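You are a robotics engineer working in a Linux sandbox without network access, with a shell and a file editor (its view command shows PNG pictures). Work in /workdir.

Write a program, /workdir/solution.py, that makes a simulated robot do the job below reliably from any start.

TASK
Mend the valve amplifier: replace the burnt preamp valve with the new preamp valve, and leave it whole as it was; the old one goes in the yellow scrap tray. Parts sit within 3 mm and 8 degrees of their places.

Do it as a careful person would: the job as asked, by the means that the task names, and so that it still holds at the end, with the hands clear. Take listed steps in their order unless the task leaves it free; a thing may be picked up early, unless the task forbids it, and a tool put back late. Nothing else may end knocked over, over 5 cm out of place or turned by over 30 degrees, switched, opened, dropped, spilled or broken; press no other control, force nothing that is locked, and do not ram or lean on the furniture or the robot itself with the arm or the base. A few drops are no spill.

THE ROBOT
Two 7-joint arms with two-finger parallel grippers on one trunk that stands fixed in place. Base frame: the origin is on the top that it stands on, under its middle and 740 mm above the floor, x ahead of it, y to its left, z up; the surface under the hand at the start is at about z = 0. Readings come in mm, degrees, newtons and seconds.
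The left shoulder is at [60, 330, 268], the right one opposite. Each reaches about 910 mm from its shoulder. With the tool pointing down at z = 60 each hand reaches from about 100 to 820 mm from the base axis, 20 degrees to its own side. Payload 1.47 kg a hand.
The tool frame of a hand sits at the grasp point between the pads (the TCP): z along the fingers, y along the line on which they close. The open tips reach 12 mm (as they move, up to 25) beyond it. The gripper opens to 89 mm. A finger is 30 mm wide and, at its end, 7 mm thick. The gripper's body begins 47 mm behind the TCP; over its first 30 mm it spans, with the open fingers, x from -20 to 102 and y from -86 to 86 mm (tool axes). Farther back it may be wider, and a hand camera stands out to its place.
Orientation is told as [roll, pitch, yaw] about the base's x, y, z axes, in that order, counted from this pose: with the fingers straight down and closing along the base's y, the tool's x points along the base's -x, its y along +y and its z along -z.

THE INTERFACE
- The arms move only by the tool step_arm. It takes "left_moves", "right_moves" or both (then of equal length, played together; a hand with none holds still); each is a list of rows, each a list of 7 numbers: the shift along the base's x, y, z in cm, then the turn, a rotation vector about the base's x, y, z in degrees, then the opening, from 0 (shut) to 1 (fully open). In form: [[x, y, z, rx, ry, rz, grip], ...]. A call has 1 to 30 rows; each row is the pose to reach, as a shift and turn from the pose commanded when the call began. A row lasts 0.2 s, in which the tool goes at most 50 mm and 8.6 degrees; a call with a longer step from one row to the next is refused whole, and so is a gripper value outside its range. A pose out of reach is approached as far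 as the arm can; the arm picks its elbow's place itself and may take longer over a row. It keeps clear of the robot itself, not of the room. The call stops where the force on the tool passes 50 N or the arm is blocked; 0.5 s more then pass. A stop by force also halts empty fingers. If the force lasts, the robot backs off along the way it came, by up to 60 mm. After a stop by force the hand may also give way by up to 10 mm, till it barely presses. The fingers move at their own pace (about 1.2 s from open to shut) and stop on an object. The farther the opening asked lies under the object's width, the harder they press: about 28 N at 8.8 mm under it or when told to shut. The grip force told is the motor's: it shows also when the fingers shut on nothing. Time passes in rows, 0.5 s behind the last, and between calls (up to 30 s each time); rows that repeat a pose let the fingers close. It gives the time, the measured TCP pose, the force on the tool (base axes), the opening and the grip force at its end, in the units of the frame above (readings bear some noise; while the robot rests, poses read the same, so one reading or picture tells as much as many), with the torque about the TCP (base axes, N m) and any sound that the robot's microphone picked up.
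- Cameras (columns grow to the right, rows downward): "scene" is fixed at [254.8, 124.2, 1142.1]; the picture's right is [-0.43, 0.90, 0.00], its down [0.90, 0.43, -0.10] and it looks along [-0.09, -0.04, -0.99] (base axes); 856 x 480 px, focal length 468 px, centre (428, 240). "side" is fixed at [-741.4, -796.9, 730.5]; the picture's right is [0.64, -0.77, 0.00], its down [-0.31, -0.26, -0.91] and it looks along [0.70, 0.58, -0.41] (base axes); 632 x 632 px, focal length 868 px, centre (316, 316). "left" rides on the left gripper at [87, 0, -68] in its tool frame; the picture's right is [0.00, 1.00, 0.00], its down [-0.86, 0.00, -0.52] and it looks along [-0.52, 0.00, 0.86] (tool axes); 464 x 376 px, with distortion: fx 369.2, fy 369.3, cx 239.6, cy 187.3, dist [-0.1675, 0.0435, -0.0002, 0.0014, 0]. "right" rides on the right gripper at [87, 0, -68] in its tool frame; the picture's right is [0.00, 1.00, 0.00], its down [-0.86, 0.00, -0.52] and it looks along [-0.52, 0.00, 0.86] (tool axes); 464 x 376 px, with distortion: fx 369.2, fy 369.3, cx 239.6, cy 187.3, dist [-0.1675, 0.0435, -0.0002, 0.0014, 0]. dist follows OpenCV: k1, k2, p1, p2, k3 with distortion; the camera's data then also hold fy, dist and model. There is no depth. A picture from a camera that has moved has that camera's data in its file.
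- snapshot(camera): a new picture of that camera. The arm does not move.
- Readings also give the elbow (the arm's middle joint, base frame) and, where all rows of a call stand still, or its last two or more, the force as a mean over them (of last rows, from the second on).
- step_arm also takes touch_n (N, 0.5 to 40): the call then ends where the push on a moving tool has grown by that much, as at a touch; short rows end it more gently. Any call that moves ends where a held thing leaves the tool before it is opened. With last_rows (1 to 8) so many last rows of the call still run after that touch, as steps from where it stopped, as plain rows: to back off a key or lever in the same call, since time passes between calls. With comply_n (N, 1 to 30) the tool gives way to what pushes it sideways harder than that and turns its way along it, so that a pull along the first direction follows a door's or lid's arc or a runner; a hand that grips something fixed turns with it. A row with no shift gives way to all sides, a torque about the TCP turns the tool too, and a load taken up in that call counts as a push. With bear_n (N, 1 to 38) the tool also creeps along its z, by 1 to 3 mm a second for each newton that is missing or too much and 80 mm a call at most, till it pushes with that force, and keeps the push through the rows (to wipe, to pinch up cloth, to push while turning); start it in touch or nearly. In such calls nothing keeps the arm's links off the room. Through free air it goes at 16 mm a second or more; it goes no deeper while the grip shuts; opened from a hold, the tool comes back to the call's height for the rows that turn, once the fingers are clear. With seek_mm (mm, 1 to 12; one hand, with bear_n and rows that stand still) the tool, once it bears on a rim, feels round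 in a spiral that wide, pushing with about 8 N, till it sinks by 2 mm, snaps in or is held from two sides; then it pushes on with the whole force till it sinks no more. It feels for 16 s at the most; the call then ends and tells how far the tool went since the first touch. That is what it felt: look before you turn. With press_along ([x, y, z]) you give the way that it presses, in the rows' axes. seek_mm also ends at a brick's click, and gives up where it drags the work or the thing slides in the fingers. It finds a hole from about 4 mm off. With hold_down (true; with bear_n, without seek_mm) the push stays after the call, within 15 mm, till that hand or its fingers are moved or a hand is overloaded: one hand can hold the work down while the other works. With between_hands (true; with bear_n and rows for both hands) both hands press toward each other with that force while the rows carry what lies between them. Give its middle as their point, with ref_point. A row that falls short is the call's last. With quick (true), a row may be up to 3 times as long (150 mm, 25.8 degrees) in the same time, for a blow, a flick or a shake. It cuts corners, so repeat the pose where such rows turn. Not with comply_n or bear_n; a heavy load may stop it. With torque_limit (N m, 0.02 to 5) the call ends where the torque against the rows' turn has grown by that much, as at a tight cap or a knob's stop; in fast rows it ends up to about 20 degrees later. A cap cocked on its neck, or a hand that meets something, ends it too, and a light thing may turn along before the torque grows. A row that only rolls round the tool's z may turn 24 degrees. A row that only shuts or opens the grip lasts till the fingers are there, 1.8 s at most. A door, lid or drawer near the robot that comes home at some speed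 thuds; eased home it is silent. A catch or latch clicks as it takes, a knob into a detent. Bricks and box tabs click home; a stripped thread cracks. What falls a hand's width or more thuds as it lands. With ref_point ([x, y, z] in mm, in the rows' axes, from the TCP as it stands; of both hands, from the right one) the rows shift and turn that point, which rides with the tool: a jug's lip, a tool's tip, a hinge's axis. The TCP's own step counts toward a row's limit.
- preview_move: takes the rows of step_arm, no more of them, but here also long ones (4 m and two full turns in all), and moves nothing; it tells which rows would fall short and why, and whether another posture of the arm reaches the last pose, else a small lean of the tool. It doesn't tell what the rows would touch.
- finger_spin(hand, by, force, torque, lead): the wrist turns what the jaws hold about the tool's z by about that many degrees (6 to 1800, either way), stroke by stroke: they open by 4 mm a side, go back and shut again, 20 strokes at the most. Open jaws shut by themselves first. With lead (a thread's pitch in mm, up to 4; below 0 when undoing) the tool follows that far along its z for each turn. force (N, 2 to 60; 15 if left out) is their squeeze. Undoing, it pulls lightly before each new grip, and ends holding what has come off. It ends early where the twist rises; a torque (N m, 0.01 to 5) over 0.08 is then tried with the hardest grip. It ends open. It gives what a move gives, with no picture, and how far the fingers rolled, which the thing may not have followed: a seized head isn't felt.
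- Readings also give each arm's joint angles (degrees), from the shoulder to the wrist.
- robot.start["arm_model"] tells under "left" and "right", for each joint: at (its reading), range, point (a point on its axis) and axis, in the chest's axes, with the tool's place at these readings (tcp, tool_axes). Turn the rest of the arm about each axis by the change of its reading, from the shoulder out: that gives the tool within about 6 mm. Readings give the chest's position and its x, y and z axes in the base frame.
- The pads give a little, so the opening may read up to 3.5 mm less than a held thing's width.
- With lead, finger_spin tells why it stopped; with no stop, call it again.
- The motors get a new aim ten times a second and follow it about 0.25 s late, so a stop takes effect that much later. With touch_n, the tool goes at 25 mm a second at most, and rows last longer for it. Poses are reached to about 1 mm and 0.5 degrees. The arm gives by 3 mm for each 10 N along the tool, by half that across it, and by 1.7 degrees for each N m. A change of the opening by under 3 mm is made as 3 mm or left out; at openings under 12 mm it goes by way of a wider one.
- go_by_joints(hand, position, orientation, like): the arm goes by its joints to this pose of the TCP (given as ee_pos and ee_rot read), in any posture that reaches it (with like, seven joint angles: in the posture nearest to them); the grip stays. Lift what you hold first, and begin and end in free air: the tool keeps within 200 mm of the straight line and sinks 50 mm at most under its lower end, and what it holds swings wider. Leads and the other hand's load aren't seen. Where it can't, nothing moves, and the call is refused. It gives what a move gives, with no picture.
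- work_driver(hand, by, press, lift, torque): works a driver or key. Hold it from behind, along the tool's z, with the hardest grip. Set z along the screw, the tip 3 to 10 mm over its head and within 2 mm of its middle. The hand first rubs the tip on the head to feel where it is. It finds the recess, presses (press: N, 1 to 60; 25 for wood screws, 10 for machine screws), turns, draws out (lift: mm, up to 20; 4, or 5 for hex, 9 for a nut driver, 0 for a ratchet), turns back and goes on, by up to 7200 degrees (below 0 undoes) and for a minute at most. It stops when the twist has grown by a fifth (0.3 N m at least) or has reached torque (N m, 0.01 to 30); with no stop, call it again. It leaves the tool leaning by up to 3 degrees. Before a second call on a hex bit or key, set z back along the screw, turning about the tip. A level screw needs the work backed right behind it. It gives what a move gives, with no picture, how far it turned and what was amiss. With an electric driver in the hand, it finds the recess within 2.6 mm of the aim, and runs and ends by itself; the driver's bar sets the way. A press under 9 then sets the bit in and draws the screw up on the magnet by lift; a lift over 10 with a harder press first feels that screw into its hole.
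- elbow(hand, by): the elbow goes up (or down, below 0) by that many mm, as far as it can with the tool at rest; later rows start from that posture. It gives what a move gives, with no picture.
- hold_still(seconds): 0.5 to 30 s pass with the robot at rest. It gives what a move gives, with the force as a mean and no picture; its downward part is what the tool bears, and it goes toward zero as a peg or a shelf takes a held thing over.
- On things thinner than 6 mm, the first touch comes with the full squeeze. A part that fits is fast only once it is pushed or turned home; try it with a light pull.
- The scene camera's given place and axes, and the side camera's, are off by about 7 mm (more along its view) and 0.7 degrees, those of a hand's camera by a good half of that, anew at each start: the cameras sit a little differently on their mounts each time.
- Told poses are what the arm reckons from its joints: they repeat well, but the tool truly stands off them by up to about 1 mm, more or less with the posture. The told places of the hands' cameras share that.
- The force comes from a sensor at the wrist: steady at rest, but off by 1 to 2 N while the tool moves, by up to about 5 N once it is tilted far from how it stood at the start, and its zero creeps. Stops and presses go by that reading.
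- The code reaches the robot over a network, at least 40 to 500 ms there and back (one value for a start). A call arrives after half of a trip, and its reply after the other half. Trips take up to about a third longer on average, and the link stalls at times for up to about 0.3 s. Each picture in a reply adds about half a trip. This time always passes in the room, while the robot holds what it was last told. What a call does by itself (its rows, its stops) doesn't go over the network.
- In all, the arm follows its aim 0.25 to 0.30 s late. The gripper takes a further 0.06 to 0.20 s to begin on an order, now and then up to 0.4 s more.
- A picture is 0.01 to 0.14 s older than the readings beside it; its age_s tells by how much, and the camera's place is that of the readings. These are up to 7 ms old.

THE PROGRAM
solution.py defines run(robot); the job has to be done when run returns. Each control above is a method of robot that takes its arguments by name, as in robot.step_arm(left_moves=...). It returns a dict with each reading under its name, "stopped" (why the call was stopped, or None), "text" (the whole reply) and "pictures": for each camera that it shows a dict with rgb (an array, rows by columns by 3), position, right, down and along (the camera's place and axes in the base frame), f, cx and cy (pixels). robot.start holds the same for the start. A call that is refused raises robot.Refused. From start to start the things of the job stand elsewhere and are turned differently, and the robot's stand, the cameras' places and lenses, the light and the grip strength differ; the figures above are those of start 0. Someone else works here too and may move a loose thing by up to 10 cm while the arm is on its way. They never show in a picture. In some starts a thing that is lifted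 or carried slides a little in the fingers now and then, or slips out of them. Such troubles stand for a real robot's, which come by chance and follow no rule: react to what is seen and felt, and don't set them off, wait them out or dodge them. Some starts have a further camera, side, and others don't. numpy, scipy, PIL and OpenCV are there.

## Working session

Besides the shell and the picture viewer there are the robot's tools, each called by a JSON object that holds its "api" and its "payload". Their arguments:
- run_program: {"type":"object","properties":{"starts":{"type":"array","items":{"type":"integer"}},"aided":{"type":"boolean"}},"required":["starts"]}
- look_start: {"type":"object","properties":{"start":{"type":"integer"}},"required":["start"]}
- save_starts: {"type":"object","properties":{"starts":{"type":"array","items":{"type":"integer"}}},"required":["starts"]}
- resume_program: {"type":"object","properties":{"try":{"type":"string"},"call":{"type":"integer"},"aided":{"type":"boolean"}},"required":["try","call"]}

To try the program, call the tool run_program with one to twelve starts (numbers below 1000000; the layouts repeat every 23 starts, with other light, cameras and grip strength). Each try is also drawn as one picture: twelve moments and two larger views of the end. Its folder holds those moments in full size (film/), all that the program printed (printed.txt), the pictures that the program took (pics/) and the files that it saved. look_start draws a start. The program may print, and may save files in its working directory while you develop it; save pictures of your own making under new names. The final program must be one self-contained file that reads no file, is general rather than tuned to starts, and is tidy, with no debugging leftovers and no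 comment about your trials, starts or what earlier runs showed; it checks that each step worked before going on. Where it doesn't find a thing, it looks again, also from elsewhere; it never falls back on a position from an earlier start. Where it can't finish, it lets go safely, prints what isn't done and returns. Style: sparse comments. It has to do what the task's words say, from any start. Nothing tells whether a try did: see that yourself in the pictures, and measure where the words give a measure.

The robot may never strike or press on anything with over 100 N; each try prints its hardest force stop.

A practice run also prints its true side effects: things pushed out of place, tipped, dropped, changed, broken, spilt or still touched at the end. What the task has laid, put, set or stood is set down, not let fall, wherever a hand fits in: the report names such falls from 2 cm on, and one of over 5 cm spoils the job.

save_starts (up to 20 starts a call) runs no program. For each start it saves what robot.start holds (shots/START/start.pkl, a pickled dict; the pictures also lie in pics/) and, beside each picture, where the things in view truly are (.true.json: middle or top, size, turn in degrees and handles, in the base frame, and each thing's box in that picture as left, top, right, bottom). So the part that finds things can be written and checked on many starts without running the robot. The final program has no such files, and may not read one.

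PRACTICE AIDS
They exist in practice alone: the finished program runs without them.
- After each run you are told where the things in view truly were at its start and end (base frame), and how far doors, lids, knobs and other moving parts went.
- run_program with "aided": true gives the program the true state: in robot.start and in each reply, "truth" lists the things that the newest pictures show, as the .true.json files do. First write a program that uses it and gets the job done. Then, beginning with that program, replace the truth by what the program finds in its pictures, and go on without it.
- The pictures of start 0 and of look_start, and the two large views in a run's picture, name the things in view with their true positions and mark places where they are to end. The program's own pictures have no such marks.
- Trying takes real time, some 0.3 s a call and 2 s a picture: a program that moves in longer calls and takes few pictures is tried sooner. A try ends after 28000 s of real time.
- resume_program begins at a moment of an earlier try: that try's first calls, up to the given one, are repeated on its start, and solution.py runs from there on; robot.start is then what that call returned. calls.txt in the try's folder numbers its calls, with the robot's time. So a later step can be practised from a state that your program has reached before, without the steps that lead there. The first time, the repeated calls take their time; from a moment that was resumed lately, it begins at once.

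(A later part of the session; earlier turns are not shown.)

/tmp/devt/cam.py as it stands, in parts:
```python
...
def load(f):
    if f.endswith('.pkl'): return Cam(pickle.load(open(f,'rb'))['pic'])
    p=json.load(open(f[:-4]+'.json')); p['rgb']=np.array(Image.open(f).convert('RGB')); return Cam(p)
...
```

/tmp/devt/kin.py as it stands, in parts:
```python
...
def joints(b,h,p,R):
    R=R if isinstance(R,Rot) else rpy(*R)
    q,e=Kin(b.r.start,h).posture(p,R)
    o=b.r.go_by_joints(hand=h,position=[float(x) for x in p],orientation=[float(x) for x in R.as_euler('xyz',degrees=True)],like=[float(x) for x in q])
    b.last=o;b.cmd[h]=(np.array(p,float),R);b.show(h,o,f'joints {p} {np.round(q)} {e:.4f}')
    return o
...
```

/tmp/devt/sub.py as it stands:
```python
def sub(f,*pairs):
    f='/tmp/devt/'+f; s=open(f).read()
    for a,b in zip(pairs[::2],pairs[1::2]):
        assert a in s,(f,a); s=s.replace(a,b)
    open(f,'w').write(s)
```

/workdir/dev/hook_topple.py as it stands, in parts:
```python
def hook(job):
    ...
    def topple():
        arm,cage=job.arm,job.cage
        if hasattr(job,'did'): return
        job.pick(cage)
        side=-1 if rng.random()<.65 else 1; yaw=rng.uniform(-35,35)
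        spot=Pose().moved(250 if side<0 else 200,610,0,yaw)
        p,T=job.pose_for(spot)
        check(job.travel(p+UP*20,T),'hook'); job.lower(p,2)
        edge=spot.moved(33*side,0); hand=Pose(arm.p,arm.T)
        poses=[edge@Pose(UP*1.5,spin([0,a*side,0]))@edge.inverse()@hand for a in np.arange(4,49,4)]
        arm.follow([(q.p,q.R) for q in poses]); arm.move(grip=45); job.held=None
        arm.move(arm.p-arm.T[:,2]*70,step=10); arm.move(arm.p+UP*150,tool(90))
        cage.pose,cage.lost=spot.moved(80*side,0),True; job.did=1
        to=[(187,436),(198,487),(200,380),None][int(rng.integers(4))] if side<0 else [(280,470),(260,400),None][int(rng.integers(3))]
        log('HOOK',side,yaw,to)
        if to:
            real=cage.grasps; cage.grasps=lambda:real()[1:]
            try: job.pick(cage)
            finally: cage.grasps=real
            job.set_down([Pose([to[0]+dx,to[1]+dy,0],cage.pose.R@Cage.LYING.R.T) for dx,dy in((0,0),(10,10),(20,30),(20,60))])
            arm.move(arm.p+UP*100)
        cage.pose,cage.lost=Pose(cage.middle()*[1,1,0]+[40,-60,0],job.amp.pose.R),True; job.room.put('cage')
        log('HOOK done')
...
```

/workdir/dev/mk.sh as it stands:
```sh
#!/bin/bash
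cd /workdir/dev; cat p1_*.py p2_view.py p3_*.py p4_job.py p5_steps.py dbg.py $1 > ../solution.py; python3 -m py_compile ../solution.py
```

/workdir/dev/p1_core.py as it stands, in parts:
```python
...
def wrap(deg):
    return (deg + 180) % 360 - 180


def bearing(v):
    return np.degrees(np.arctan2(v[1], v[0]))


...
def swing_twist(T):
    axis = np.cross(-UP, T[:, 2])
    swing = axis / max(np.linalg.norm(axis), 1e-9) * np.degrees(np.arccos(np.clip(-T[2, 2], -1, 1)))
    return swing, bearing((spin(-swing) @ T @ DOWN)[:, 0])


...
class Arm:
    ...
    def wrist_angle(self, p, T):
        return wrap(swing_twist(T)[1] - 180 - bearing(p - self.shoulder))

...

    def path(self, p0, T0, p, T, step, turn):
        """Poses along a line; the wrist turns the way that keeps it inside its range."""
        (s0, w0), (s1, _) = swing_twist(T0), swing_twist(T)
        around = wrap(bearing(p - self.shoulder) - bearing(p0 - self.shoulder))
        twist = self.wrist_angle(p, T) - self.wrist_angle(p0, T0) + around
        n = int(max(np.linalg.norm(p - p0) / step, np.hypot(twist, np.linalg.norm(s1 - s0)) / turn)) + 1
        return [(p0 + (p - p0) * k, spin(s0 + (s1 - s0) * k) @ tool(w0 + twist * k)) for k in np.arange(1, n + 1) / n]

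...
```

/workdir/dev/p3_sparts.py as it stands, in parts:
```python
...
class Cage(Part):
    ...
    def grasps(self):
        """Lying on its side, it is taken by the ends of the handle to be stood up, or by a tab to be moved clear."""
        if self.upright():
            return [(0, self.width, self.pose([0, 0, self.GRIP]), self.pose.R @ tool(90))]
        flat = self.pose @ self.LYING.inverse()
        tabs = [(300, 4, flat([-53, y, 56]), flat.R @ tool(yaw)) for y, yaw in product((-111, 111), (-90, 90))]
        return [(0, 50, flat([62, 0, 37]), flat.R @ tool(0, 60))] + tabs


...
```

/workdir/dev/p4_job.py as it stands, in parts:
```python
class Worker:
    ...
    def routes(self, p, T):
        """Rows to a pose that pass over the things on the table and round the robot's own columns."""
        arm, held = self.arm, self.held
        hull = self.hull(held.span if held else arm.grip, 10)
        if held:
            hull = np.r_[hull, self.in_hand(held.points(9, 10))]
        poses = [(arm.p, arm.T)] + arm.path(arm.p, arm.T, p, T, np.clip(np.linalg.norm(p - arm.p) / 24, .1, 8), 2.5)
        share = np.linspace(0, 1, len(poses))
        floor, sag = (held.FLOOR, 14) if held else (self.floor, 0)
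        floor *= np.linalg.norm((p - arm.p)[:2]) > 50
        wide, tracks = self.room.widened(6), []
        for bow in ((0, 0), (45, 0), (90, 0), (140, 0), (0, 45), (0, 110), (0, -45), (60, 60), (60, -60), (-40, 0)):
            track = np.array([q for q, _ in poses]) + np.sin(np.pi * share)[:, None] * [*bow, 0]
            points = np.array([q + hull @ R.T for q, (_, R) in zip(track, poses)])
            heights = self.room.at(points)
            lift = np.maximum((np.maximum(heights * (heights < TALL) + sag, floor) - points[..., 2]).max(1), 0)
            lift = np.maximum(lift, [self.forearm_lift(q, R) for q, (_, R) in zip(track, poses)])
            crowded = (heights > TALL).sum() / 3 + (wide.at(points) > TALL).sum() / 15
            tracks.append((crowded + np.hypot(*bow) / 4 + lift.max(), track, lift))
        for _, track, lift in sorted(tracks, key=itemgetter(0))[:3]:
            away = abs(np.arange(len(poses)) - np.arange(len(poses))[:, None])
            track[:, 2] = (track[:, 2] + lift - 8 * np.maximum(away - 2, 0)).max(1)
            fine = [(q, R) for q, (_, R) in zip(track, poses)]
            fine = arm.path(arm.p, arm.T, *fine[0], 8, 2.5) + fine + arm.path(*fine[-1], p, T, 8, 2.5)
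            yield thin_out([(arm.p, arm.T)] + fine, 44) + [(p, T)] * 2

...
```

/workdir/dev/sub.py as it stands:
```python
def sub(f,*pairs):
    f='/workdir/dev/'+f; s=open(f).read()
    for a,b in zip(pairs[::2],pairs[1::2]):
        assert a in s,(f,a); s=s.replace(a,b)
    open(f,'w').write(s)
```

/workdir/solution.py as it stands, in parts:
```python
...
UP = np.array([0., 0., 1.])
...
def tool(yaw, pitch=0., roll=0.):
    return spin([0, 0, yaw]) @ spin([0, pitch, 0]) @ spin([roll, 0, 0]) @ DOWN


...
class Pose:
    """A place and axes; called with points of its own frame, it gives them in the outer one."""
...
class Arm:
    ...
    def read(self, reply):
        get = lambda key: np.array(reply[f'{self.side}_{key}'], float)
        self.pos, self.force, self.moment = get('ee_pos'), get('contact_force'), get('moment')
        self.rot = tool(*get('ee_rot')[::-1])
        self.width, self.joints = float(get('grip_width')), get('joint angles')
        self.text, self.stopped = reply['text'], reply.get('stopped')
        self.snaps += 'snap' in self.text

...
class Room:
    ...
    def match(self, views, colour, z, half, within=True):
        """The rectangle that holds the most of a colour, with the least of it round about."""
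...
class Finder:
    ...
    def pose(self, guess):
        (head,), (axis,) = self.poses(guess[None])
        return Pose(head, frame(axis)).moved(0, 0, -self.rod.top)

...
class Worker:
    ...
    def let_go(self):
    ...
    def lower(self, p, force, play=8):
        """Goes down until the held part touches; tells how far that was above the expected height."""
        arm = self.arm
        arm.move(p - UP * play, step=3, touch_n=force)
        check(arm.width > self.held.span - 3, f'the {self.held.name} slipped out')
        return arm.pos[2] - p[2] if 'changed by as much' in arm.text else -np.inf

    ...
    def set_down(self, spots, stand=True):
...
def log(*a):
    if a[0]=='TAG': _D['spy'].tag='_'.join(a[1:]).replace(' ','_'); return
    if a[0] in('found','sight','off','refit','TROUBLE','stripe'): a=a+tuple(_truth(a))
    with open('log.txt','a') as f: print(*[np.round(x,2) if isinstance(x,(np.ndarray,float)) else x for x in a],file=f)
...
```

```bash
cd /workdir/runs; f(){ grep -v -E 'snap|^handle|^refit' $1/log.txt | sed -e 's/ M \[[^]]*\]//' -e 's/stopped in row.*\(left the tool\|changed by\|force\).*/STOP \1/' | cut -c1-190 | sed -n '/HOOK -\?1/,$p' | awk '!/ \[[-0-9.]*, [-0-9.]*, (3[3-9]|4[0-9])[0-9]\.[0-9]\]/'; }; for s in 2 3 7; do echo "== $s"; f 037_start$s | head -1; f 037_start$s | grep -B14 -A3 -m1 'TROUBLE' | awk '!(/preview/ && n++>2)'; done
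```

```text
== 2
HOOK 1 -15.8 (280, 470)
93 step l t 158.9 [275.7, 621.1, 97.9] [0.0, -0.2, -104.4] F [0.0, -0.2, -0.1] w 22.1 J [-10, -10, -43, 148, -11, 39, 30]  
grasp 300.1 22 [276.01 622.22  56.  ] [   0.    -0.  -104.2]
95 step l t 160.9 [275.7, 621.6, 158.4] [0.1, 0.0, -104.0] F [-0.2, 0.0, -0.2] w 22.1 J [-11, -20, -40, 144, -16, 52, 35]  
96 elbo l t 162.4 [275.9, 621.4, 158.3] [0.1, 0.0, -104.0] F [0.1, 0.2, -0.1] w 22.1 J [-27, -16, -25, 144, -9, 50, 29] {'by': 120} ['left hand out of reach, approached as far as the arm can
107 step l t 184.2 [219.9, 406.3, 98.3] [-0.1, -0.1, 75.3] F [-0.2, 0.0, 0.2] w 22.1 J [-2, -67, -33, 180, -33, 66, -107]  
grasp 300.17 22 [219.71 406.61  56.  ] [-0.   -0.   75.36]
109 step l t 186.1 [220.0, 406.4, 98.4] [-0.1, -0.2, 75.3] F [0.0, -0.2, 0.1] w 22.1 J [-2, -67, -33, 180, -33, 66, -107]  
110 step l t 189.0 [220.6, 406.7, 56.2] [-0.1, 0.0, 75.3] F [-0.1, 0.0, 0.1] w 22.1 J [13, -75, -66, 181, -66, 74, -90] {'touch_n': 4} 
111 step l t 190.7 [220.4, 406.6, 56.0] [-0.1, 0.0, 75.2] F [-0.2, -0.1, 0.0] w 3.9 J [13, -75, -66, 181, -66, 74, -90]  
112 step l t 193.4 [219.7, 406.8, 82.7] [0.0, 0.2, 75.3] F [0.0, 0.3, -2.3] w 3.9 J [14, -80, -58, 179, -57, 80, -91]  
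113 elbo l t 195.3 [219.6, 406.5, 82.6] [0.0, 0.1, 75.3] F [-0.4, -0.4, -1.4] w 3.9 J [12, -78, -56, 179, -56, 78, -92] {'by': 120} ['left hand out of reach, approached as far as the arm can
114 preview left hand would fall short: row 5 (row 5: joint 2, 4 at its end (1 is at the shoulder); short by 10.0 mm and 0.0 degrees
115 preview left hand would fall short: row 3 (row 3: joint 2, 4 at its end (1 is at the shoulder); short by 10.0 mm and 0.0 degrees
116 preview left hand would fall short: row 9 (row 9: joint 2, 4 at its end (1 is at the shoulder); short by 10.0 mm and 0.0 degrees
TROUBLE there is no place for the cage | T [298.0, 499.0, 45.0] -105.0 91
117 step l t 199.5 [220.3, 406.7, 182.6] [0.1, 0.2, 75.3] F [-0.1, 0.3, -3.2] w 3.9 J [22, -82, -36, 166, -35, 93, -90]  
118 elbo l t 201.4 [220.4, 406.6, 183.3] [-0.1, -0.1, 75.3] F [-0.8, -0.8, -0.6] w 3.9 J [-10, -69, -13, 169, -12, 78, -117] {'by': 120} ['left hand out of reach, approached as far as the ar
== 3
HOOK 1 -28.97 (280, 470)
141 preview left hand would fall short: row 4, 5, 6, 7, 8, 9, 10, 11, 12, 13, 14, 15, 16, 17, 18, 19, 20, 21, 22 (row 4: joint 1, 7 
142 preview left hand would fall short: row 2, 3, 4, 5, 6, 7, 8, 9, 10, 11, 12, 13, 14, 15, 16, 17, 18, 19, 20, 21, 22 (row 2: the a
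143 preview left hand would fall short: row 3, 4, 5, 6, 7, 8, 9, 10, 11, 12, 13, 14, 15, 16, 17, 18, 19, 20, 21 (row 3: the arm woul
151 step l t 108.9 [280.7, 688.7, 98.0] [0.0, 0.0, 62.2] F [-0.1, 0.2, 0.0] w 21.6 J [-160, -95, 75, 130, 84, 104, 131]  
grasp 350.18 22 [281.61 689.3   56.  ] [-0.    0.   62.05]
153 step l t 110.1 [282.0, 689.3, 98.1] [0.0, 0.0, 62.2] F [-0.1, 0.4, -0.1] w 21.6 J [-160, -95, 75, 129, 84, 104, 131]  
154 step l t 112.7 [282.3, 689.6, 56.2] [0.1, 0.0, 62.2] F [-0.5, 0.2, 0.0] w 21.6 J [-158, -93, 83, 131, 88, 97, 132] {'touch_n': 4} 
155 step l t 114.2 [282.2, 689.5, 56.1] [0.1, 0.0, 62.0] F [-0.1, 0.6, -0.4] w 4.0 J [-158, -93, 83, 131, 88, 97, 132]  
156 step l t 116.7 [282.3, 689.7, 82.5] [0.2, 0.2, 62.1] F [-0.4, 0.5, -1.8] w 4.0 J [-159, -92, 79, 130, 84, 99, 131]  
TROUBLE there is no place for the cage | T [278.0, 567.0, 45.0] -118.0 91
157 step l t 119.5 [282.5, 689.3, 182.4] [-0.1, 0.1, 62.0] F [0.1, 0.3, -2.1] w 4.0 J [-163, -85, 66, 124, 73, 106, 131]  
158 elbo l t 121.3 [282.4, 689.4, 182.7] [-0.1, 0.2, 62.0] F [-0.3, 1.5, -0.7] w 4.0 J [-162, -84, 67, 124, 72, 105, 132] {'by': 120} 
== 7
HOOK -1 -30.67 (198, 487)
147 step l t 109.7 [157.8, 533.2, 55.8] [0.3, 0.0, 58.2] F [0.2, -0.2, 0.2] w 4.0 J [0, -95, -80, 169, -81, 97, -132]  
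148 step l t 112.1 [158.0, 533.4, 82.4] [0.1, 0.2, 58.1] F [0.0, -0.9, -1.9] w 4.0 J [1, -96, -72, 167, -74, 100, -132]  
149 elbo l t 113.4 [158.2, 533.7, 82.5] [0.2, -0.1, 58.0] F [0.7, 0.5, -1.0] w 4.0 J [-7, -73, -67, 169, -65, 77, -139] {'by': 120} 
150 preview left hand would fall short: row 9, 10, 11, 12, 13, 14, 15, 16, 17, 18, 19, 20, 21, 25, 26 (row 9: the arm would meet the
151 preview left hand would fall short: row 4, 5, 6, 7, 8, 9, 10, 11, 12, 13, 14, 15, 16, 24, 25, 26 (row 4: joint 2, 7 at its end (
152 preview left hand would fall short: row 5, 6, 7, 8, 9, 10, 11, 12, 13, 14, 15, 16, 17, 25, 26 (row 5: joint 2, 7 at its end (1 i
153 elbo l t 116.1 [158.0, 533.4, 82.6] [0.2, -0.2, 58.0] F [0.3, 0.4, -1.5] w 4.0 J [-26, -49, -48, 172, -44, 53, -154] {'by': 120} 
157 elbo l t 118.6 [157.8, 533.2, 82.0] [0.3, -0.3, 58.1] F [0.1, 0.7, -1.2] w 4.0 J [-45, -40, -25, 175, -23, 44, -169] {'by': 120} ['left hand out of reach, approached as far as the arm ca
TROUBLE there is no place for the cage | T [171.0, 654.0, 45.0] -122.0 90
161 step l t 122.8 [158.1, 533.0, 182.4] [0.1, 0.0, 58.1] F [0.2, -0.3, -2.1] w 4.0 J [-34, -56, -27, 163, -23, 72, -163]  
```

```bash
cd /workdir/runs; for s in 4 5 6; do echo "== $s"; grep -E 'HOOK|^grasp|TROUBLE|refit cage 3.* 0\.[4-9][0-9]* \|' 037_start$s/log.txt | sed -e 's/refit cage 3 \[[^]]*\]/seen/' | cut -c1-110 | uniq; done; pgrep -af train2; tail -n 8 /tmp/train_v.txt | cut -c1-160
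```

```text
== 4
grasp 0.0 30 [134.96  69.71 176.  ] [ 0.  0. 90.]
HOOK 1 9.79 (280, 470)
seen 0.56 | T [290.0, 626.0, 33.0] -81.0 90
grasp 300.09 22 [219.96 727.16  56.  ] [  0.    -0.   -80.44]
seen 0.63 | T [290.0, 626.0, 33.0] -81.0 90
grasp 300.17 22 [256.12 507.97  56.  ] [-0.   -0.   99.21]
HOOK done
seen 0.62 | T [280.0, 469.0, 33.0] -81.0 90
grasp 300.01 22 [210.35 570.57  56.  ] [-0.   -0.   99.15]
seen 0.63 | T [280.0, 469.0, 33.0] -81.0 90
grasp 300.13 22 [210.26 571.39  56.  ] [  0.    -0.   -81.04]
seen 0.66 | T [169.0, 588.0, 33.0] -81.0 90
grasp 0.52 68 [229.59 598.15  37.  ] [-4.86 59.86  8.41]
seen 0.65 | T [169.0, 588.0, 33.0] -81.0 90
grasp 0.29 68 [229.69 597.91  37.  ] [-4.87 59.86  8.43]
seen 0.87 | T [168.0, 588.0, 55.0] -81.0 0
grasp 0.41 30 [168.18 588.47 116.  ] [ 0.   -0.   99.61]
== 5
grasp 0.0 30 [134.98  19.9  176.  ] [ 0.   -0.   89.91]
HOOK 1 24.75 (260, 400)
seen 0.63 | T [293.0, 653.0, 33.0] -68.0 90
grasp 300.12 22 [203.08 737.15  56.  ] [ -0.    -0.   -68.53]
seen 0.63 | T [293.0, 653.0, 33.0] -68.0 90
grasp 300.16 22 [284.8  529.29  56.  ] [ -0.    -0.   111.54]
HOOK done
seen 0.59 | T [261.0, 401.0, 33.0] -69.0 90
grasp 300.03 22 [171.25 484.12  56.  ] [ -0.    -0.   111.53]
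seen 0.61 | T [261.0, 401.0, 33.0] -69.0 90
grasp 300.1 22 [170.97 485.28  56.  ] [ -0.    -0.   -68.71]
seen 0.68 | T [180.0, 582.0, 33.0] -68.0 90
grasp 0.51 68 [238.42 603.49  37.  ] [-11.34  59.26  19.63]
seen 0.55 | T [180.0, 582.0, 33.0] -68.0 90
grasp 0.37 68 [238.   603.43  37.  ] [-11.09  59.29  19.21]
seen 0.86 | T [179.0, 583.0, 55.0] -69.0 0
grasp 0.33 30 [179.69 581.71 116.  ] [  0.    -0.   111.05]
== 6
grasp 0.0 30 [135.63  68.92 176.  ] [ 0.  0. 90.]
HOOK 1 21.55 (260, 400)
seen 0.55 | T [286.0, 643.0, 33.0] -70.0 90
grasp 300.12 22 [197.7  729.82  56.  ] [  0.    -0.   -69.37]
seen 0.68 | T [286.0, 643.0, 33.0] -70.0 90
grasp 300.17 22 [275.88 521.53  56.  ] [ -0.    -0.   110.55]
HOOK done
seen 0.6 | T [260.0, 400.0, 33.0] -70.0 90
grasp 300.02 22 [174.26 485.48  56.  ] [ -0.    -0.   110.13]
seen 0.65 | T [236.0, 475.0, 33.0] -68.0 90
grasp 300.04 22 [146.61 558.65  56.  ] [ -0.    -0.   -67.92]
seen 0.63 | T [236.0, 475.0, 33.0] -68.0 90
grasp 300.09 22 [228.54 353.15  56.  ] [ -0.    -0.   111.87]
seen 0.67 | T [144.0, 603.0, 33.0] -68.0 90
grasp 0.34 68 [202.38 626.78  37.  ] [-11.49  59.24  19.9 ]
seen 0.55 | T [144.0, 603.0, 33.0] -68.0 90
grasp 0.34 68 [202.17 625.68  37.  ] [-11.35  59.25  19.66]
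seen 0.78 | T [144.0, 603.0, 55.0] -69.0 0
grasp 0.36 30 [144.69 603.79 116.  ] [  0.    -0.   111.38]
10786 sh -c python3 train2.py v 3 > /tmp/train_v.txt 2>&1; python3 train2.py s 2 > /tmp/train_s.txt 2>&1; python3 train2.py o 2 > /tmp/train_o.txt 2>&1
16_18v80 near370 AWAY rival -0.8 [  84. -237.    0.  289.   90.]
16_18v80 near414 AWAY rival -2.4 [253. -44.   0.   3.   0.]
16_18v80 near426 AWAY rival -1.4 [144. -49.  60. -12.  43.]
16_18v80 far460 AWAY rival -2.2 [ 389. -161.    0.  101.   90.]
16_18v80 far481 AWAY rival 0.1 [332. 185.   0. 277.  48.]
16_18v80 far549 AWAY rival -1.2 [247. -51.   0. 280.  49.]
16_18v80 near558 AWAY rival -3.0 [ 166. -150.    0.   -4.    0.]
16_18v80 far687 AWAY rival -1.4 [330. 139.   0. 320.  38.]
```

```bash
cd /workdir/dev; python3 - <<'E'
import pickle,numpy as np
P=pickle.load(open('/workdir/runs/037_start5/pics.pkl','rb')); last=None
for p in P:
    s=sorted((round(t['centre'][1]),round(t['centre'][0])) for t in p['truth'] if t['name']=='red mini plug')
    s=[q for q in s if q[1]!=374]
    if s and s!=last: print(p['n'],p['tag'],s); last=s
from sub import sub
sub('p3_sparts.py',
"""        tabs = [(300, 4, flat([-53, y, 56]), flat.R @ tool(yaw)) for y, yaw in product((-111, 111), (-90, 90))]
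        return [(0, 50, flat([62, 0, 37]), flat.R @ tool(0, 60))] + tabs
""","""        tabs = product(flat([[-53, -111, 56], [-53, 111, 56]]), (flat.R @ tool(-90), flat.R @ tool(90)))
        return [(0, 50, flat([62, 0, 37]), flat.R @ tool(0, 60))] + [(600 - 90 * T[1, 0] - p[1] / 4, 4, p, T) for p, T in tabs]
""")
sub('hook_topple.py',"""            job.set_down([Pose([to[0]+dx,to[1]+dy,0],cage.pose.R@Cage.LYING.R.T) for dx,dy in((0,0),(10,10),(20,30),(20,60))])
""","""            try: job.set_down([Pose([to[0]+dx,to[1]+dy,0],cage.pose.R@Cage.LYING.R.T) for dx,dy in((0,0),(10,10),(20,30),(20,60))])
            except Trouble: job.lower(arm.p*[1,1,0]+UP*50,2); job.let_go()
""","250 if side<0 else 200","250 if side<0 else 170")
E
grep -n -E 'HOOK' ../runs/037_start5/log.txt | head; grep -m3 -A1 'HOOK' ../runs/037_start5/log.txt | cut -c1-60; ./mk.sh hook_topple.py; python3 -c "compile(open('../solution.py').read(),'s','exec')"
```

```text
38 cage_far [(590, 409), (631, 369)]
120 cage_far [(631, 369)]
136 cage_far [(590, 409), (631, 369)]
44:HOOK 1 24.75 (260, 400)
94:HOOK done
HOOK 1 24.75 (260, 400)
35 elbo l t 67.6 [335.7, 672.3, 300.1] [0.2, 0.2, 90.0] F [0
--
HOOK done
73 elbo l t 133.2 [251.8, 277.2, 202.3] [0.1, 0.0, 111.5] F 
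```

{"api": "run_program", "payload": {"starts": [2,3,7,8,9,10], "aided": true}}

```text
start 2: the program ran to its end; ended at 334 s after 177 calls; force stops 0; side effects: none; picture: runs/038_start2/film.png
truly, at the start (base frame, mm): new preamp valve middle [115.0, -221.0, 39.0], turned 76.0 degrees; valve cage middle [135.0, 70.0, 115.0], turned -90.0 degrees; yellow scrap tray top [265.0, -282.0, 4.0], turned 90.0 degrees; amplifier leaflet middle [466.0, 230.0, 133.0], turned -84.0 degrees; blue mini plug middle [374.0, -208.0, 5.0], turned 90.0 degrees; blue mini plug middle [374.0, -172.0, 5.0], turned 90.0 degrees; blue mini plug middle [374.0, -242.0, 5.0], turned 90.0 degrees; blue mini plug middle [374.0, -138.0, 5.0], turned 90.0 degrees; blue mini plug middle [374.0, -278.0, 5.0], turned 90.0 degrees; blue mini plug middle [374.0, -102.0, 5.0], turned 90.0 degrees; yellow scrap tray middle [265.0, -282.0, 13.0], turned -90.0 degrees; blue harness lead middle [449.0, -189.0, 2.0]; blue harness lead middle [449.0, -259.0, 2.0]; blue harness lead middle [449.0, -119.0, 2.0]; valve amplifier middle [158.0, 70.0, 59.0], turned -90.0 degrees; spare valve board middle [127.0, -186.0, 11.0], turned -105.0 degrees
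truly, at the end (base frame, mm): new preamp valve middle [115.0, -221.0, 39.0], turned 76.0 degrees; valve cage middle [135.0, 70.0, 115.0], turned -90.0 degrees; yellow scrap tray top [265.0, -282.0, 4.0], turned 90.0 degrees; valve amplifier middle [158.0, 70.0, 59.0], turned -90.0 degrees; spare valve board middle [127.0, -186.0, 11.0], turned -105.0 degrees; blue mini plug middle [374.0, -102.0, 5.0], turned 90.0 degrees; amplifier leaflet middle [466.0, 230.0, 133.0], turned -84.0 degrees; blue mini plug middle [374.0, -138.0, 5.0], turned 90.0 degrees
The amplifier is mended.

start 3: the program ran to its end; ended at 274 s after 175 calls; force stops 0; side effects: none; picture: runs/038_start3/film.png
truly, at the start (base frame, mm): new preamp valve middle [148.0, -101.0, 27.0], turned -39.0 degrees; power valve middle [135.0, 70.0, 100.0], turned -90.0 degrees; rectifier valve middle [135.0, 14.0, 96.0], turned -90.0 degrees; valve shield middle [135.0, 126.0, 89.0], turned -90.0 degrees; valve cage middle [135.0, 70.0, 115.0], turned -90.0 degrees; yellow scrap tray top [265.0, -282.0, 4.0], turned 90.0 degrees; amplifier leaflet middle [450.0, 165.0, 133.0], turned -97.0 degrees; blue mini plug middle [374.0, -138.0, 5.0], turned 90.0 degrees; blue mini plug middle [374.0, -172.0, 5.0], turned 90.0 degrees; blue mini plug middle [374.0, -102.0, 5.0], turned 90.0 degrees; blue mini plug middle [374.0, -208.0, 5.0], turned 90.0 degrees; blue mini plug middle [374.0, -242.0, 5.0], turned 90.0 degrees; blue harness lead middle [449.0, -119.0, 2.0]; blue harness lead middle [449.0, -189.0, 2.0]; blue mini plug middle [374.0, -278.0, 5.0], turned 90.0 degrees; blue harness lead middle [449.0, -259.0, 2.0]
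truly, at the end (base frame, mm): new preamp valve middle [148.0, -101.0, 27.0], turned -39.0 degrees; power valve middle [135.0, 70.0, 100.0], turned -90.0 degrees; rectifier valve middle [135.0, 14.0, 96.0], turned -90.0 degrees; valve shield middle [135.0, 126.0, 89.0], turned -90.0 degrees; valve cage middle [135.0, 70.0, 115.0], turned -90.0 degrees; yellow scrap tray top [265.0, -282.0, 4.0], turned 90.0 degrees; valve amplifier middle [158.0, 70.0, 59.0], turned -90.0 degrees; spare valve board middle [92.0, -160.0, 11.0], turned -92.0 degrees; amplifier leaflet middle [450.0, 165.0, 133.0], turned -97.0 degrees; blue mini plug middle [374.0, -102.0, 5.0], turned 90.0 degrees; blue mini plug middle [374.0, -138.0, 5.0], turned 90.0 degrees
The amplifier is mended.

start 7: the program ran to its end; ended at 236 s after 360 calls; force stops 0; side effects: none; picture: runs/038_start7/film.png
truly, at the start (base frame, mm): new preamp valve middle [67.0, -219.0, 39.0], turned -20.0 degrees; power valve middle [135.0, 20.0, 100.0], turned -90.0 degrees; rectifier valve middle [135.0, -36.0, 96.0], turned -90.0 degrees; valve shield middle [135.0, 76.0, 89.0], turned -90.0 degrees; valve cage middle [135.0, 20.0, 115.0], turned -90.0 degrees; yellow scrap tray top [265.0, -332.0, 4.0], turned 90.0 degrees; amplifier leaflet middle [456.0, 154.0, 133.0], turned -69.0 degrees; blue mini plug middle [374.0, -222.0, 5.0], turned 90.0 degrees; blue mini plug middle [374.0, -258.0, 5.0], turned 90.0 degrees; blue mini plug middle [374.0, -188.0, 5.0], turned 90.0 degrees; blue mini plug middle [374.0, -292.0, 5.0], turned 90.0 degrees; blue mini plug middle [374.0, -152.0, 5.0], turned 90.0 degrees; valve amplifier middle [158.0, 20.0, 59.0], turned -90.0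 degrees; yellow scrap tray middle [265.0, -332.0, 13.0], turned -90.0 degrees; blue mini plug middle [374.0, -328.0, 5.0], turned 90.0 degrees; blue harness lead middle [449.0, -239.0, 2.0]
truly, at the end (base frame, mm): new preamp valve middle [67.0, -219.0, 39.0], turned -20.0 degrees; power valve middle [135.0, 20.0, 100.0], turned -90.0 degrees; rectifier valve middle [135.0, -36.0, 96.0], turned -90.0 degrees; valve shield middle [135.0, 76.0, 89.0], turned -90.0 degrees; valve cage middle [141.0, 577.0, 33.0], turned -114.0 degrees; yellow scrap tray top [265.0, -332.0, 4.0], turned 90.0 degrees; red mini plug middle [374.0, 512.0, 5.0], turned 90.0 degrees; red mini plug middle [374.0, 548.0, 5.0], turned 90.0 degrees; red mini plug middle [374.0, 582.0, 5.0], turned 90.0 degrees; red mini plug middle [374.0, 618.0, 5.0], turned 90.0 degrees; red mini plug middle [374.0, 651.0, 5.0], turned 90.0 degrees; red harness lead middle [449.0, 530.0, 2.0]; red harness lead middle [449.0, 600.0, 2.0]
Trouble: there is no place for the cage.
Trouble: there is no place for the cage.
Trouble: there is no place for the cage.
Trouble: there is no place for the cage.
Trouble: there is no place for the cage.
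Trouble: there is no place for the cage.
Not done: put the cage back.

start 8: the program ran to its end; ended at 281 s after 176 calls; force stops 0; side effects: none; picture: runs/038_start8/film.png
truly, at the start (base frame, mm): new preamp valve middle [145.0, -181.0, 39.0], turned 73.0 degrees; power valve middle [135.0, 20.0, 100.0], turned -90.0 degrees; rectifier valve middle [135.0, -36.0, 96.0], turned -90.0 degrees; valve shield middle [135.0, 76.0, 89.0], turned -90.0 degrees; valve cage middle [135.0, 20.0, 115.0], turned -90.0 degrees; yellow scrap tray top [265.0, -332.0, 4.0], turned 90.0 degrees; amplifier leaflet middle [449.0, 138.0, 133.0], turned -91.0 degrees; valve amplifier middle [158.0, 20.0, 59.0], turned -90.0 degrees; blue mini plug middle [374.0, -152.0, 5.0], turned 90.0 degrees; blue mini plug middle [374.0, -292.0, 5.0], turned 90.0 degrees; blue mini plug middle [374.0, -258.0, 5.0], turned 90.0 degrees; blue mini plug middle [374.0, -328.0, 5.0], turned 90.0 degrees; blue harness lead middle [449.0, -169.0, 2.0]; blue mini plug middle [374.0, -222.0, 5.0], turned 90.0 degrees; blue mini plug middle [374.0, -188.0, 5.0], turned 90.0 degrees; yellow scrap tray middle [265.0, -332.0, 13.0], turned -90.0 degrees
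truly, at the end (base frame, mm): new preamp valve middle [145.0, -181.0, 39.0], turned 73.0 degrees; power valve middle [135.0, 20.0, 100.0], turned -90.0 degrees; rectifier valve middle [135.0, -36.0, 96.0], turned -90.0 degrees; valve shield middle [135.0, 76.0, 89.0], turned -90.0 degrees; valve cage middle [135.0, 20.0, 115.0], turned -90.0 degrees; yellow scrap tray top [265.0, -332.0, 4.0], turned 90.0 degrees; valve amplifier middle [158.0, 20.0, 59.0], turned -90.0 degrees; spare valve board middle [106.0, -206.0, 11.0], turned -91.0 degrees; amplifier leaflet middle [449.0, 138.0, 133.0], turned -91.0 degrees; blue mini plug middle [374.0, -152.0, 5.0], turned 90.0 degrees; blue mini plug middle [374.0, -188.0, 5.0], turned 90.0 degrees
The amplifier is mended.

start 9: the program ran to its end; ended at 221 s after 143 calls; force stops 0; side effects: none; picture: runs/038_start9/film.png
truly, at the start (base frame, mm): new preamp valve middle [69.0, -158.0, 39.0], turned 141.0 degrees; power valve middle [135.0, 20.0, 100.0], turned -90.0 degrees; rectifier valve middle [135.0, -36.0, 96.0], turned -90.0 degrees; valve shield middle [135.0, 76.0, 89.0], turned -90.0 degrees; valve cage middle [135.0, 20.0, 115.0], turned -90.0 degrees; yellow scrap tray top [265.0, -332.0, 4.0], turned 90.0 degrees; amplifier leaflet middle [462.0, 165.0, 133.0], turned -102.0 degrees; valve amplifier middle [158.0, 20.0, 59.0], turned -90.0 degrees; blue mini plug middle [374.0, -222.0, 5.0], turned 90.0 degrees; blue mini plug middle [374.0, -188.0, 5.0], turned 90.0 degrees; blue mini plug middle [374.0, -258.0, 5.0], turned 90.0 degrees; blue mini plug middle [374.0, -152.0, 5.0], turned 90.0 degrees; blue mini plug middle [374.0, -292.0, 5.0], turned 90.0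 degrees
truly, at the end (base frame, mm): new preamp valve middle [69.0, -158.0, 39.0], turned 141.0 degrees; power valve middle [135.0, 20.0, 100.0], turned -90.0 degrees; rectifier valve middle [135.0, -36.0, 96.0], turned -90.0 degrees; valve shield middle [135.0, 76.0, 89.0], turned -90.0 degrees; valve cage middle [135.0, 20.0, 115.0], turned -90.0 degrees; yellow scrap tray top [265.0, -332.0, 4.0], turned 90.0 degrees; valve amplifier middle [158.0, 20.0, 59.0], turned -90.0 degrees; spare valve board middle [95.0, -199.0, 11.0], turned -93.0 degrees; amplifier leaflet middle [462.0, 165.0, 133.0], turned -102.0 degrees; blue mini plug middle [374.0, -152.0, 5.0], turned 90.0 degrees; blue mini plug middle [374.0, -188.0, 5.0], turned 90.0 degrees
The amplifier is mended.

start 10: the program ran to its end; ended at 132 s after 193 calls; force stops 0; side effects: none; picture: runs/038_start10/film.png
truly, at the start (base frame, mm): new preamp valve middle [42.0, -174.0, 27.0], turned 100.0 degrees; power valve middle [135.0, 70.0, 100.0], turned -90.0 degrees; rectifier valve middle [135.0, 14.0, 96.0], turned -90.0 degrees; valve shield middle [135.0, 126.0, 89.0], turned -90.0 degrees; valve cage middle [135.0, 70.0, 115.0], turned -90.0 degrees; yellow scrap tray top [265.0, -282.0, 4.0], turned 90.0 degrees; blue mini plug middle [374.0, -102.0, 5.0], turned 90.0 degrees; blue mini plug middle [374.0, -138.0, 5.0], turned 90.0 degrees; blue mini plug middle [374.0, -172.0, 5.0], turned 90.0 degrees; amplifier leaflet middle [445.0, 136.0, 133.0], turned -90.0 degrees; blue harness lead middle [449.0, -120.0, 2.0]; blue mini plug middle [374.0, -208.0, 5.0], turned 90.0 degrees; blue harness lead middle [449.0, -190.0, 2.0]; blue mini plug middle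 [374.0, -242.0, 5.0], turned 90.0 degrees; blue mini plug middle [374.0, -278.0, 5.0], turned 90.0 degrees; blue harness lead middle [449.0, -260.0, 2.0]
truly, at the end (base frame, mm): new preamp valve middle [42.0, -174.0, 27.0], turned 100.0 degrees; power valve middle [135.0, 70.0, 100.0], turned -90.0 degrees; rectifier valve middle [135.0, 14.0, 96.0], turned -90.0 degrees; valve shield middle [135.0, 126.0, 89.0], turned -90.0 degrees; valve cage middle [249.0, 569.0, 33.0], turned -116.0 degrees; burnt preamp valve middle [135.0, 126.0, 89.0], turned -90.0 degrees; yellow scrap tray top [265.0, -282.0, 4.0], turned 90.0 degrees; red mini plug middle [374.0, 562.0, 5.0], turned 90.0 degrees; red mini plug middle [374.0, 598.0, 5.0], turned 90.0 degrees; red mini plug middle [374.0, 632.0, 5.0], turned 90.0 degrees; red harness lead middle [449.0, 580.0, 2.0]; red mini plug middle [374.0, 668.0, 5.0], turned 90.0 degrees; red mini plug middle [374.0, 701.0, 5.0], turned 90.0 degrees; red harness lead middle [449.0, 650.0, 2.0]
Trouble: the cage is out of reach.
Trouble: the cage is out of reach.
Trouble: the cage is out of reach.
Trouble: the cage is out of reach.
Trouble: the cage is out of reach.
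Not done: put the cage back.
```

```bash
cd /workdir/runs; f(){ grep -v -E 'snap|^handle|^refit' $1/log.txt | sed -e 's/ M \[[^]]*\]//' -e 's/ F \[[^]]*\]//' -e 's/row [0-9, ]* (/(/' -e 's/left hand would fall short://' -e 's/stopped in row.*\(left the tool\|changed by\|force\).*/STOP \1/' | cut -c1-150 | sed -n '/HOOK -\?1/,$p'; }; for s in 7 10; do echo "== $s"; f 038_start$s | sed '/TROUBLE/q' | awk '/preview/{if(n++>1)next} !/preview/{n=0} {print}' | tail -42; done
```

```text
== 7
226 elbo l t 158.2 [165.3, 528.2, 158.5] [0.1, 0.1, 60.0] w 21.6 J [-8, -72, -48, 163, -45, 83, -140] {'by': 120} 
228 step l t 160.5 [157.9, 523.7, 371.4] [0.0, 0.0, 25.0] w 21.6 J [18, -72, -29, 128, -31, 117, -162]  
230 preview  (row 4: the arm would meet the robot's body; short by 14.0 mm and 2.0 degrees; anot
231 preview  (row 5: the arm would meet the robot's body; short by 16.0 mm and 3.0 degrees; anot
237 step l t 163.3 [74.6, 625.5, 371.0] [0.1, 0.0, 15.3] w 21.6 J [43, -92, -25, 113, -53, 148, -168]  
239 preview  (row 3: the arm would meet the r
240 preview  (row 3: the arm would meet the r
263 step l t 170.6 [74.6, 625.4, 371.1] [0.2, 0.1, 15.3] w 68.4 J [43, -92, -25, 113, -53, 148, -168]  
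264 preview  (row 2: the arm would meet the robot's body; 
265 preview  (row 2: the arm would meet the robot's body; 
267 step l t 172.3 [74.6, 625.4, 371.1] [0.2, 0.1, 15.3] w 61.2 J [43, -92, -25, 113, -53, 148, -168]  
268 preview  (row 2: the arm would meet the robot's body; 
269 preview  (row 2: the arm would meet the robot's body; 
271 step l t 173.7 [74.6, 625.4, 371.0] [0.2, 0.1, 15.3] w 58.3 J [43, -92, -25, 113, -53, 148, -168]  
272 preview  (row 2: the arm would meet the robot's body; 
273 preview  (row 2: the arm would meet the robot's body; 
275 step l t 176.0 [74.6, 625.4, 371.0] [0.2, 0.1, 15.3] w 22.3 J [43, -92, -25, 113, -53, 148, -168]  
276 preview  (row 3: the arm 
277 preview  (row 3: the arm 
279 step l t 177.5 [74.6, 625.4, 370.9] [0.2, 0.1, 15.3] w 15.1 J [43, -92, -25, 113, -53, 148, -168]  
280 preview  (row 3: the arm 
281 preview  (row 3: the arm 
283 step l t 179.5 [74.6, 625.4, 370.9] [0.2, 0.1, 15.3] w 12.4 J [43, -92, -25, 113, -53, 148, -168]  
284 preview  (row 3: the arm 
285 preview  (row 3: the arm 
287 step l t 181.1 [74.6, 625.4, 370.9] [0.2, 0.1, 15.3] w 22.3 J [43, -92, -25, 113, -53, 148, -168]  
289 step l t 184.0 [165.0, 528.7, 97.8] [0.1, -0.1, 60.0] w 22.3 J [4, -96, -68, 167, -70, 101, -127]  
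grasp 595.68 22 [165.17 529.17  56.  ] [ 0.    0.   59.82]
291 step l t 185.3 [165.0, 528.8, 97.7] [0.1, 0.0, 60.0] w 22.3 J [4, -96, -68, 167, -70, 101, -127]  
292 step l t 187.9 [164.8, 529.2, 56.0] [0.1, 0.0, 60.0] w 22.3 J [1, -96, -80, 169, -81, 97, -129] {'touch_n': 4} 
293 step l t 189.4 [164.8, 529.2, 56.0] [0.1, 0.0, 60.0] w 4.0 J [1, -96, -80, 169, -81, 97, -129]  
294 step l t 191.8 [165.1, 528.7, 81.5] [0.2, 0.2, 60.0] w 4.0 J [3, -96, -73, 168, -74, 100, -128]  
295 elbo l t 193.1 [165.4, 529.1, 82.3] [0.3, -0.2, 59.9] w 4.0 J [-5, -73, -67, 169, -65, 78, -135] {'by': 120} 
296 preview  (row 5: joint 2, 7 at its end (1 is at the
297 preview  (row 9: the arm would meet the robot's bod
299 elbo l t 195.4 [165.8, 529.6, 82.4] [0.3, -0.3, 59.8] w 4.0 J [-24, -49, -48, 172, -45, 53, -150] {'by': 120} 
300 preview  (row 9: the arm would meet the robot's
301 preview  (row 5: joint 2, 7 at its end (1 is at the
303 elbo l t 197.8 [165.8, 529.4, 82.1] [0.3, -0.2, 59.9] w 4.0 J [-43, -40, -25, 175, -23, 44, -165] {'by': 120} ['left hand out of reach, approached
304 preview  (row 10: the arm would meet the robot's b
305 preview  (row 5: joint 2, 7 at its end (1 is at the
TROUBLE there is no place for the cage | T [175.0, 651.0, 45.0] -120.0 90
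== 10
HOOK 1 -26.66 (280, 470)
37 elbo l t 67.6 [305.1, 542.3, 302.0] [0.1, 0.2, 90.1] w 44.4 J [-134, -74, 47, 126, 49, 111, 175] {'by': 120} ['left hand out of reach, approached a
39 step l t 69.9 [140.8, 498.3, 368.4] [0.0, 0.2, 94.9] w 44.4 J [-139, -73, 25, 131, 27, 117, 156]  
42 step l t 71.9 [295.4, 488.1, 368.5] [0.2, 0.1, 120.0] w 44.4 J [-169, -95, 21, 114, 50, 152, 175]  
44 preview  (row 1: the arm would meet the robot's bod
45 preview  (row 1: joint 1, 7 at its end (1 is at the
68 step l t 79.3 [295.3, 488.0, 368.5] [0.1, 0.1, 119.9] w 21.6 J [-169, -95, 21, 114, 50, 152, 175]  
69 preview  (row 1: the arm wo
70 preview  (row 2: joint 1, 7 at
72 step l t 80.8 [295.3, 488.0, 368.4] [0.1, 0.1, 119.9] w 14.4 J [-169, -95, 21, 114, 50, 152, 175]  
73 preview  (row 1: the arm wo
74 preview  (row 2: joint 1, 7 at
76 step l t 82.7 [295.3, 488.0, 368.4] [0.1, 0.1, 119.9] w 11.6 J [-169, -95, 21, 114, 50, 152, 175]  
77 preview  (row 1: the arm wo
78 preview  (row 2: joint 1, 7 at
80 step l t 84.4 [295.3, 488.0, 368.4] [0.1, 0.1, 119.9] w 21.6 J [-169, -95, 21, 114, 50, 152, 175]  
81 preview  (row 7: the arm would meet the robot's body; short by 38.0 mm and 7.0 degrees; 
82 preview  (row 6: the arm would meet the robot's body; short by 20.0 mm and
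84 step l t 85.9 [295.3, 488.0, 368.4] [0.1, 0.1, 119.9] w 14.4 J [-169, -95, 21, 114, 50, 152, 175]  
85 preview  (row 7: the arm would meet the robot's body; short by 38.0 mm and 7.0 degrees; 
86 preview  (row 6: the arm would meet the robot's body; short by 20.0 mm and
88 step l t 87.7 [295.3, 488.0, 368.3] [0.1, 0.1, 119.9] w 11.6 J [-169, -95, 21, 114, 50, 152, 175]  
89 preview  (row 7: the arm would meet the robot's body; short by 38.0 mm and 7.0 degrees; 
90 preview  (row 6: the arm would meet the robot's body; short by 20.0 mm and
TROUBLE the cage is out of reach | T [249.0, 569.0, 33.0] -116.0 90
```

```bash
cd /workdir/dev; python3 - <<'E'
from sub import sub
sub('p1_core.py',
"""    def path(self, p0, T0, p, T, step, turn):
        \"\"\"Poses along a line; the wrist turns the way that keeps it inside its range.\"\"\"
        (s0, w0), (s1, _) = swing_twist(T0), swing_twist(T)
        around = wrap(bearing(p - self.shoulder) - bearing(p0 - self.shoulder))
        twist = self.wrist_angle(p, T) - self.wrist_angle(p0, T0) + around
""","""    def twist_to(self, p, T):
        \"\"\"The turn to a pose that keeps the wrist inside its range, or brings it back there.\"\"\"
        now = self.joints[6] + wrap(self.wrist_angle(self.p, self.T) - self.joints[6])
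        return self.wrist_angle(p, T) - now + wrap(bearing(p - self.shoulder) - bearing(self.p - self.shoulder))

    def path(self, p0, T0, p, T, step, turn, twist=None):
        (s0, w0), (s1, w1) = swing_twist(T0), swing_twist(T)
        twist = wrap(w1 - w0) if twist is None else twist
""")
sub('p4_job.py',
"""        poses = [(arm.p, arm.T)] + arm.path(arm.p, arm.T, p, T, np.clip(np.linalg.norm(p - arm.p) / 24, .1, 8), 2.5)
""","""        step = np.clip(np.linalg.norm(p - arm.p) / 24, .1, 8)
        poses = [(arm.p, arm.T)] + arm.path(arm.p, arm.T, p, T, step, 2.5, arm.twist_to(p, T))
""")
E
python3 - <<'E'
# how far is the measured last joint from the nominal wrist angle in earlier natural runs?
import glob,re,numpy as np,sys
sys.path.insert(0,'/workdir/dev')
exec(open('/workdir/dev/p1_core.py').read())
D=[]
for d in sorted(glob.glob('/workdir/runs/03[0-5]_*')):
    for l in open(d+'/log.txt'):
        m=re.match(r'\d+ (step|elbo|go_b) l t \S+ \[([^]]*)\] \[([^]]*)\].* J \[([^]]*)\]',l)
        if m:
            p,r,J=(np.array(eval(m.group(i))) for i in (2,3,4)); T=tool(*r[::-1])
            w=wrap(swing_twist(T)[1]-180-bearing(p-[60,330,0])); D.append((abs(wrap(w-J[6])),abs(w-J[6]),d[-12:],l[:75],J))
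a=np.array([x[0] for x in D]); print(len(D),np.percentile(a,[50,90,99,99.9,100]).round())
for x in sorted(D,key=lambda x:-x[1])[:6]: print(round(x[0]),round(x[1]),*x[2:])
E
./mk.sh hook_topple.py; python3 -c "compile(open('../solution.py').read(),'s','exec')"
```

```text
7862 [10. 45. 59. 80. 85.]
85 85 035_start250 297 step l t 467.7 [-15.3, 511.8, 377.9] [-0.2, -0.2, -59.9] F [-0.4, 1.0,  [  0 -87 -22 124 -34 137  93]
85 85 035_start250 259 step l t 415.1 [-15.7, 512.5, 377.8] [-0.1, -0.2, -60.2] F [-0.4, 1.4,  [  0 -86 -23 124 -34 136  92]
84 84 035_start250 300 step l t 472.0 [142.9, 450.6, 378.2] [0.0, -0.3, -165.0] F [-0.8, 1.0,  [ 48 -85 -18 129 -25 132  44]
84 84 035_start250 302 step l t 474.1 [142.5, 450.4, 378.2] [0.0, -0.3, -164.9] F [-0.7, 0.8,  [ 48 -85 -18 129 -25 132  44]
84 84 035_start250 303 step l t 475.0 [142.5, 450.4, 378.2] [0.0, -0.3, -164.9] F [-0.9, 0.7,  [ 48 -85 -18 129 -25 132  44]
82 82 035_start250 262 step l t 419.5 [143.7, 450.1, 378.0] [-0.1, -0.2, -165.2] F [-0.4, 0.7, [ 47 -84 -18 129 -25 132  42]
```

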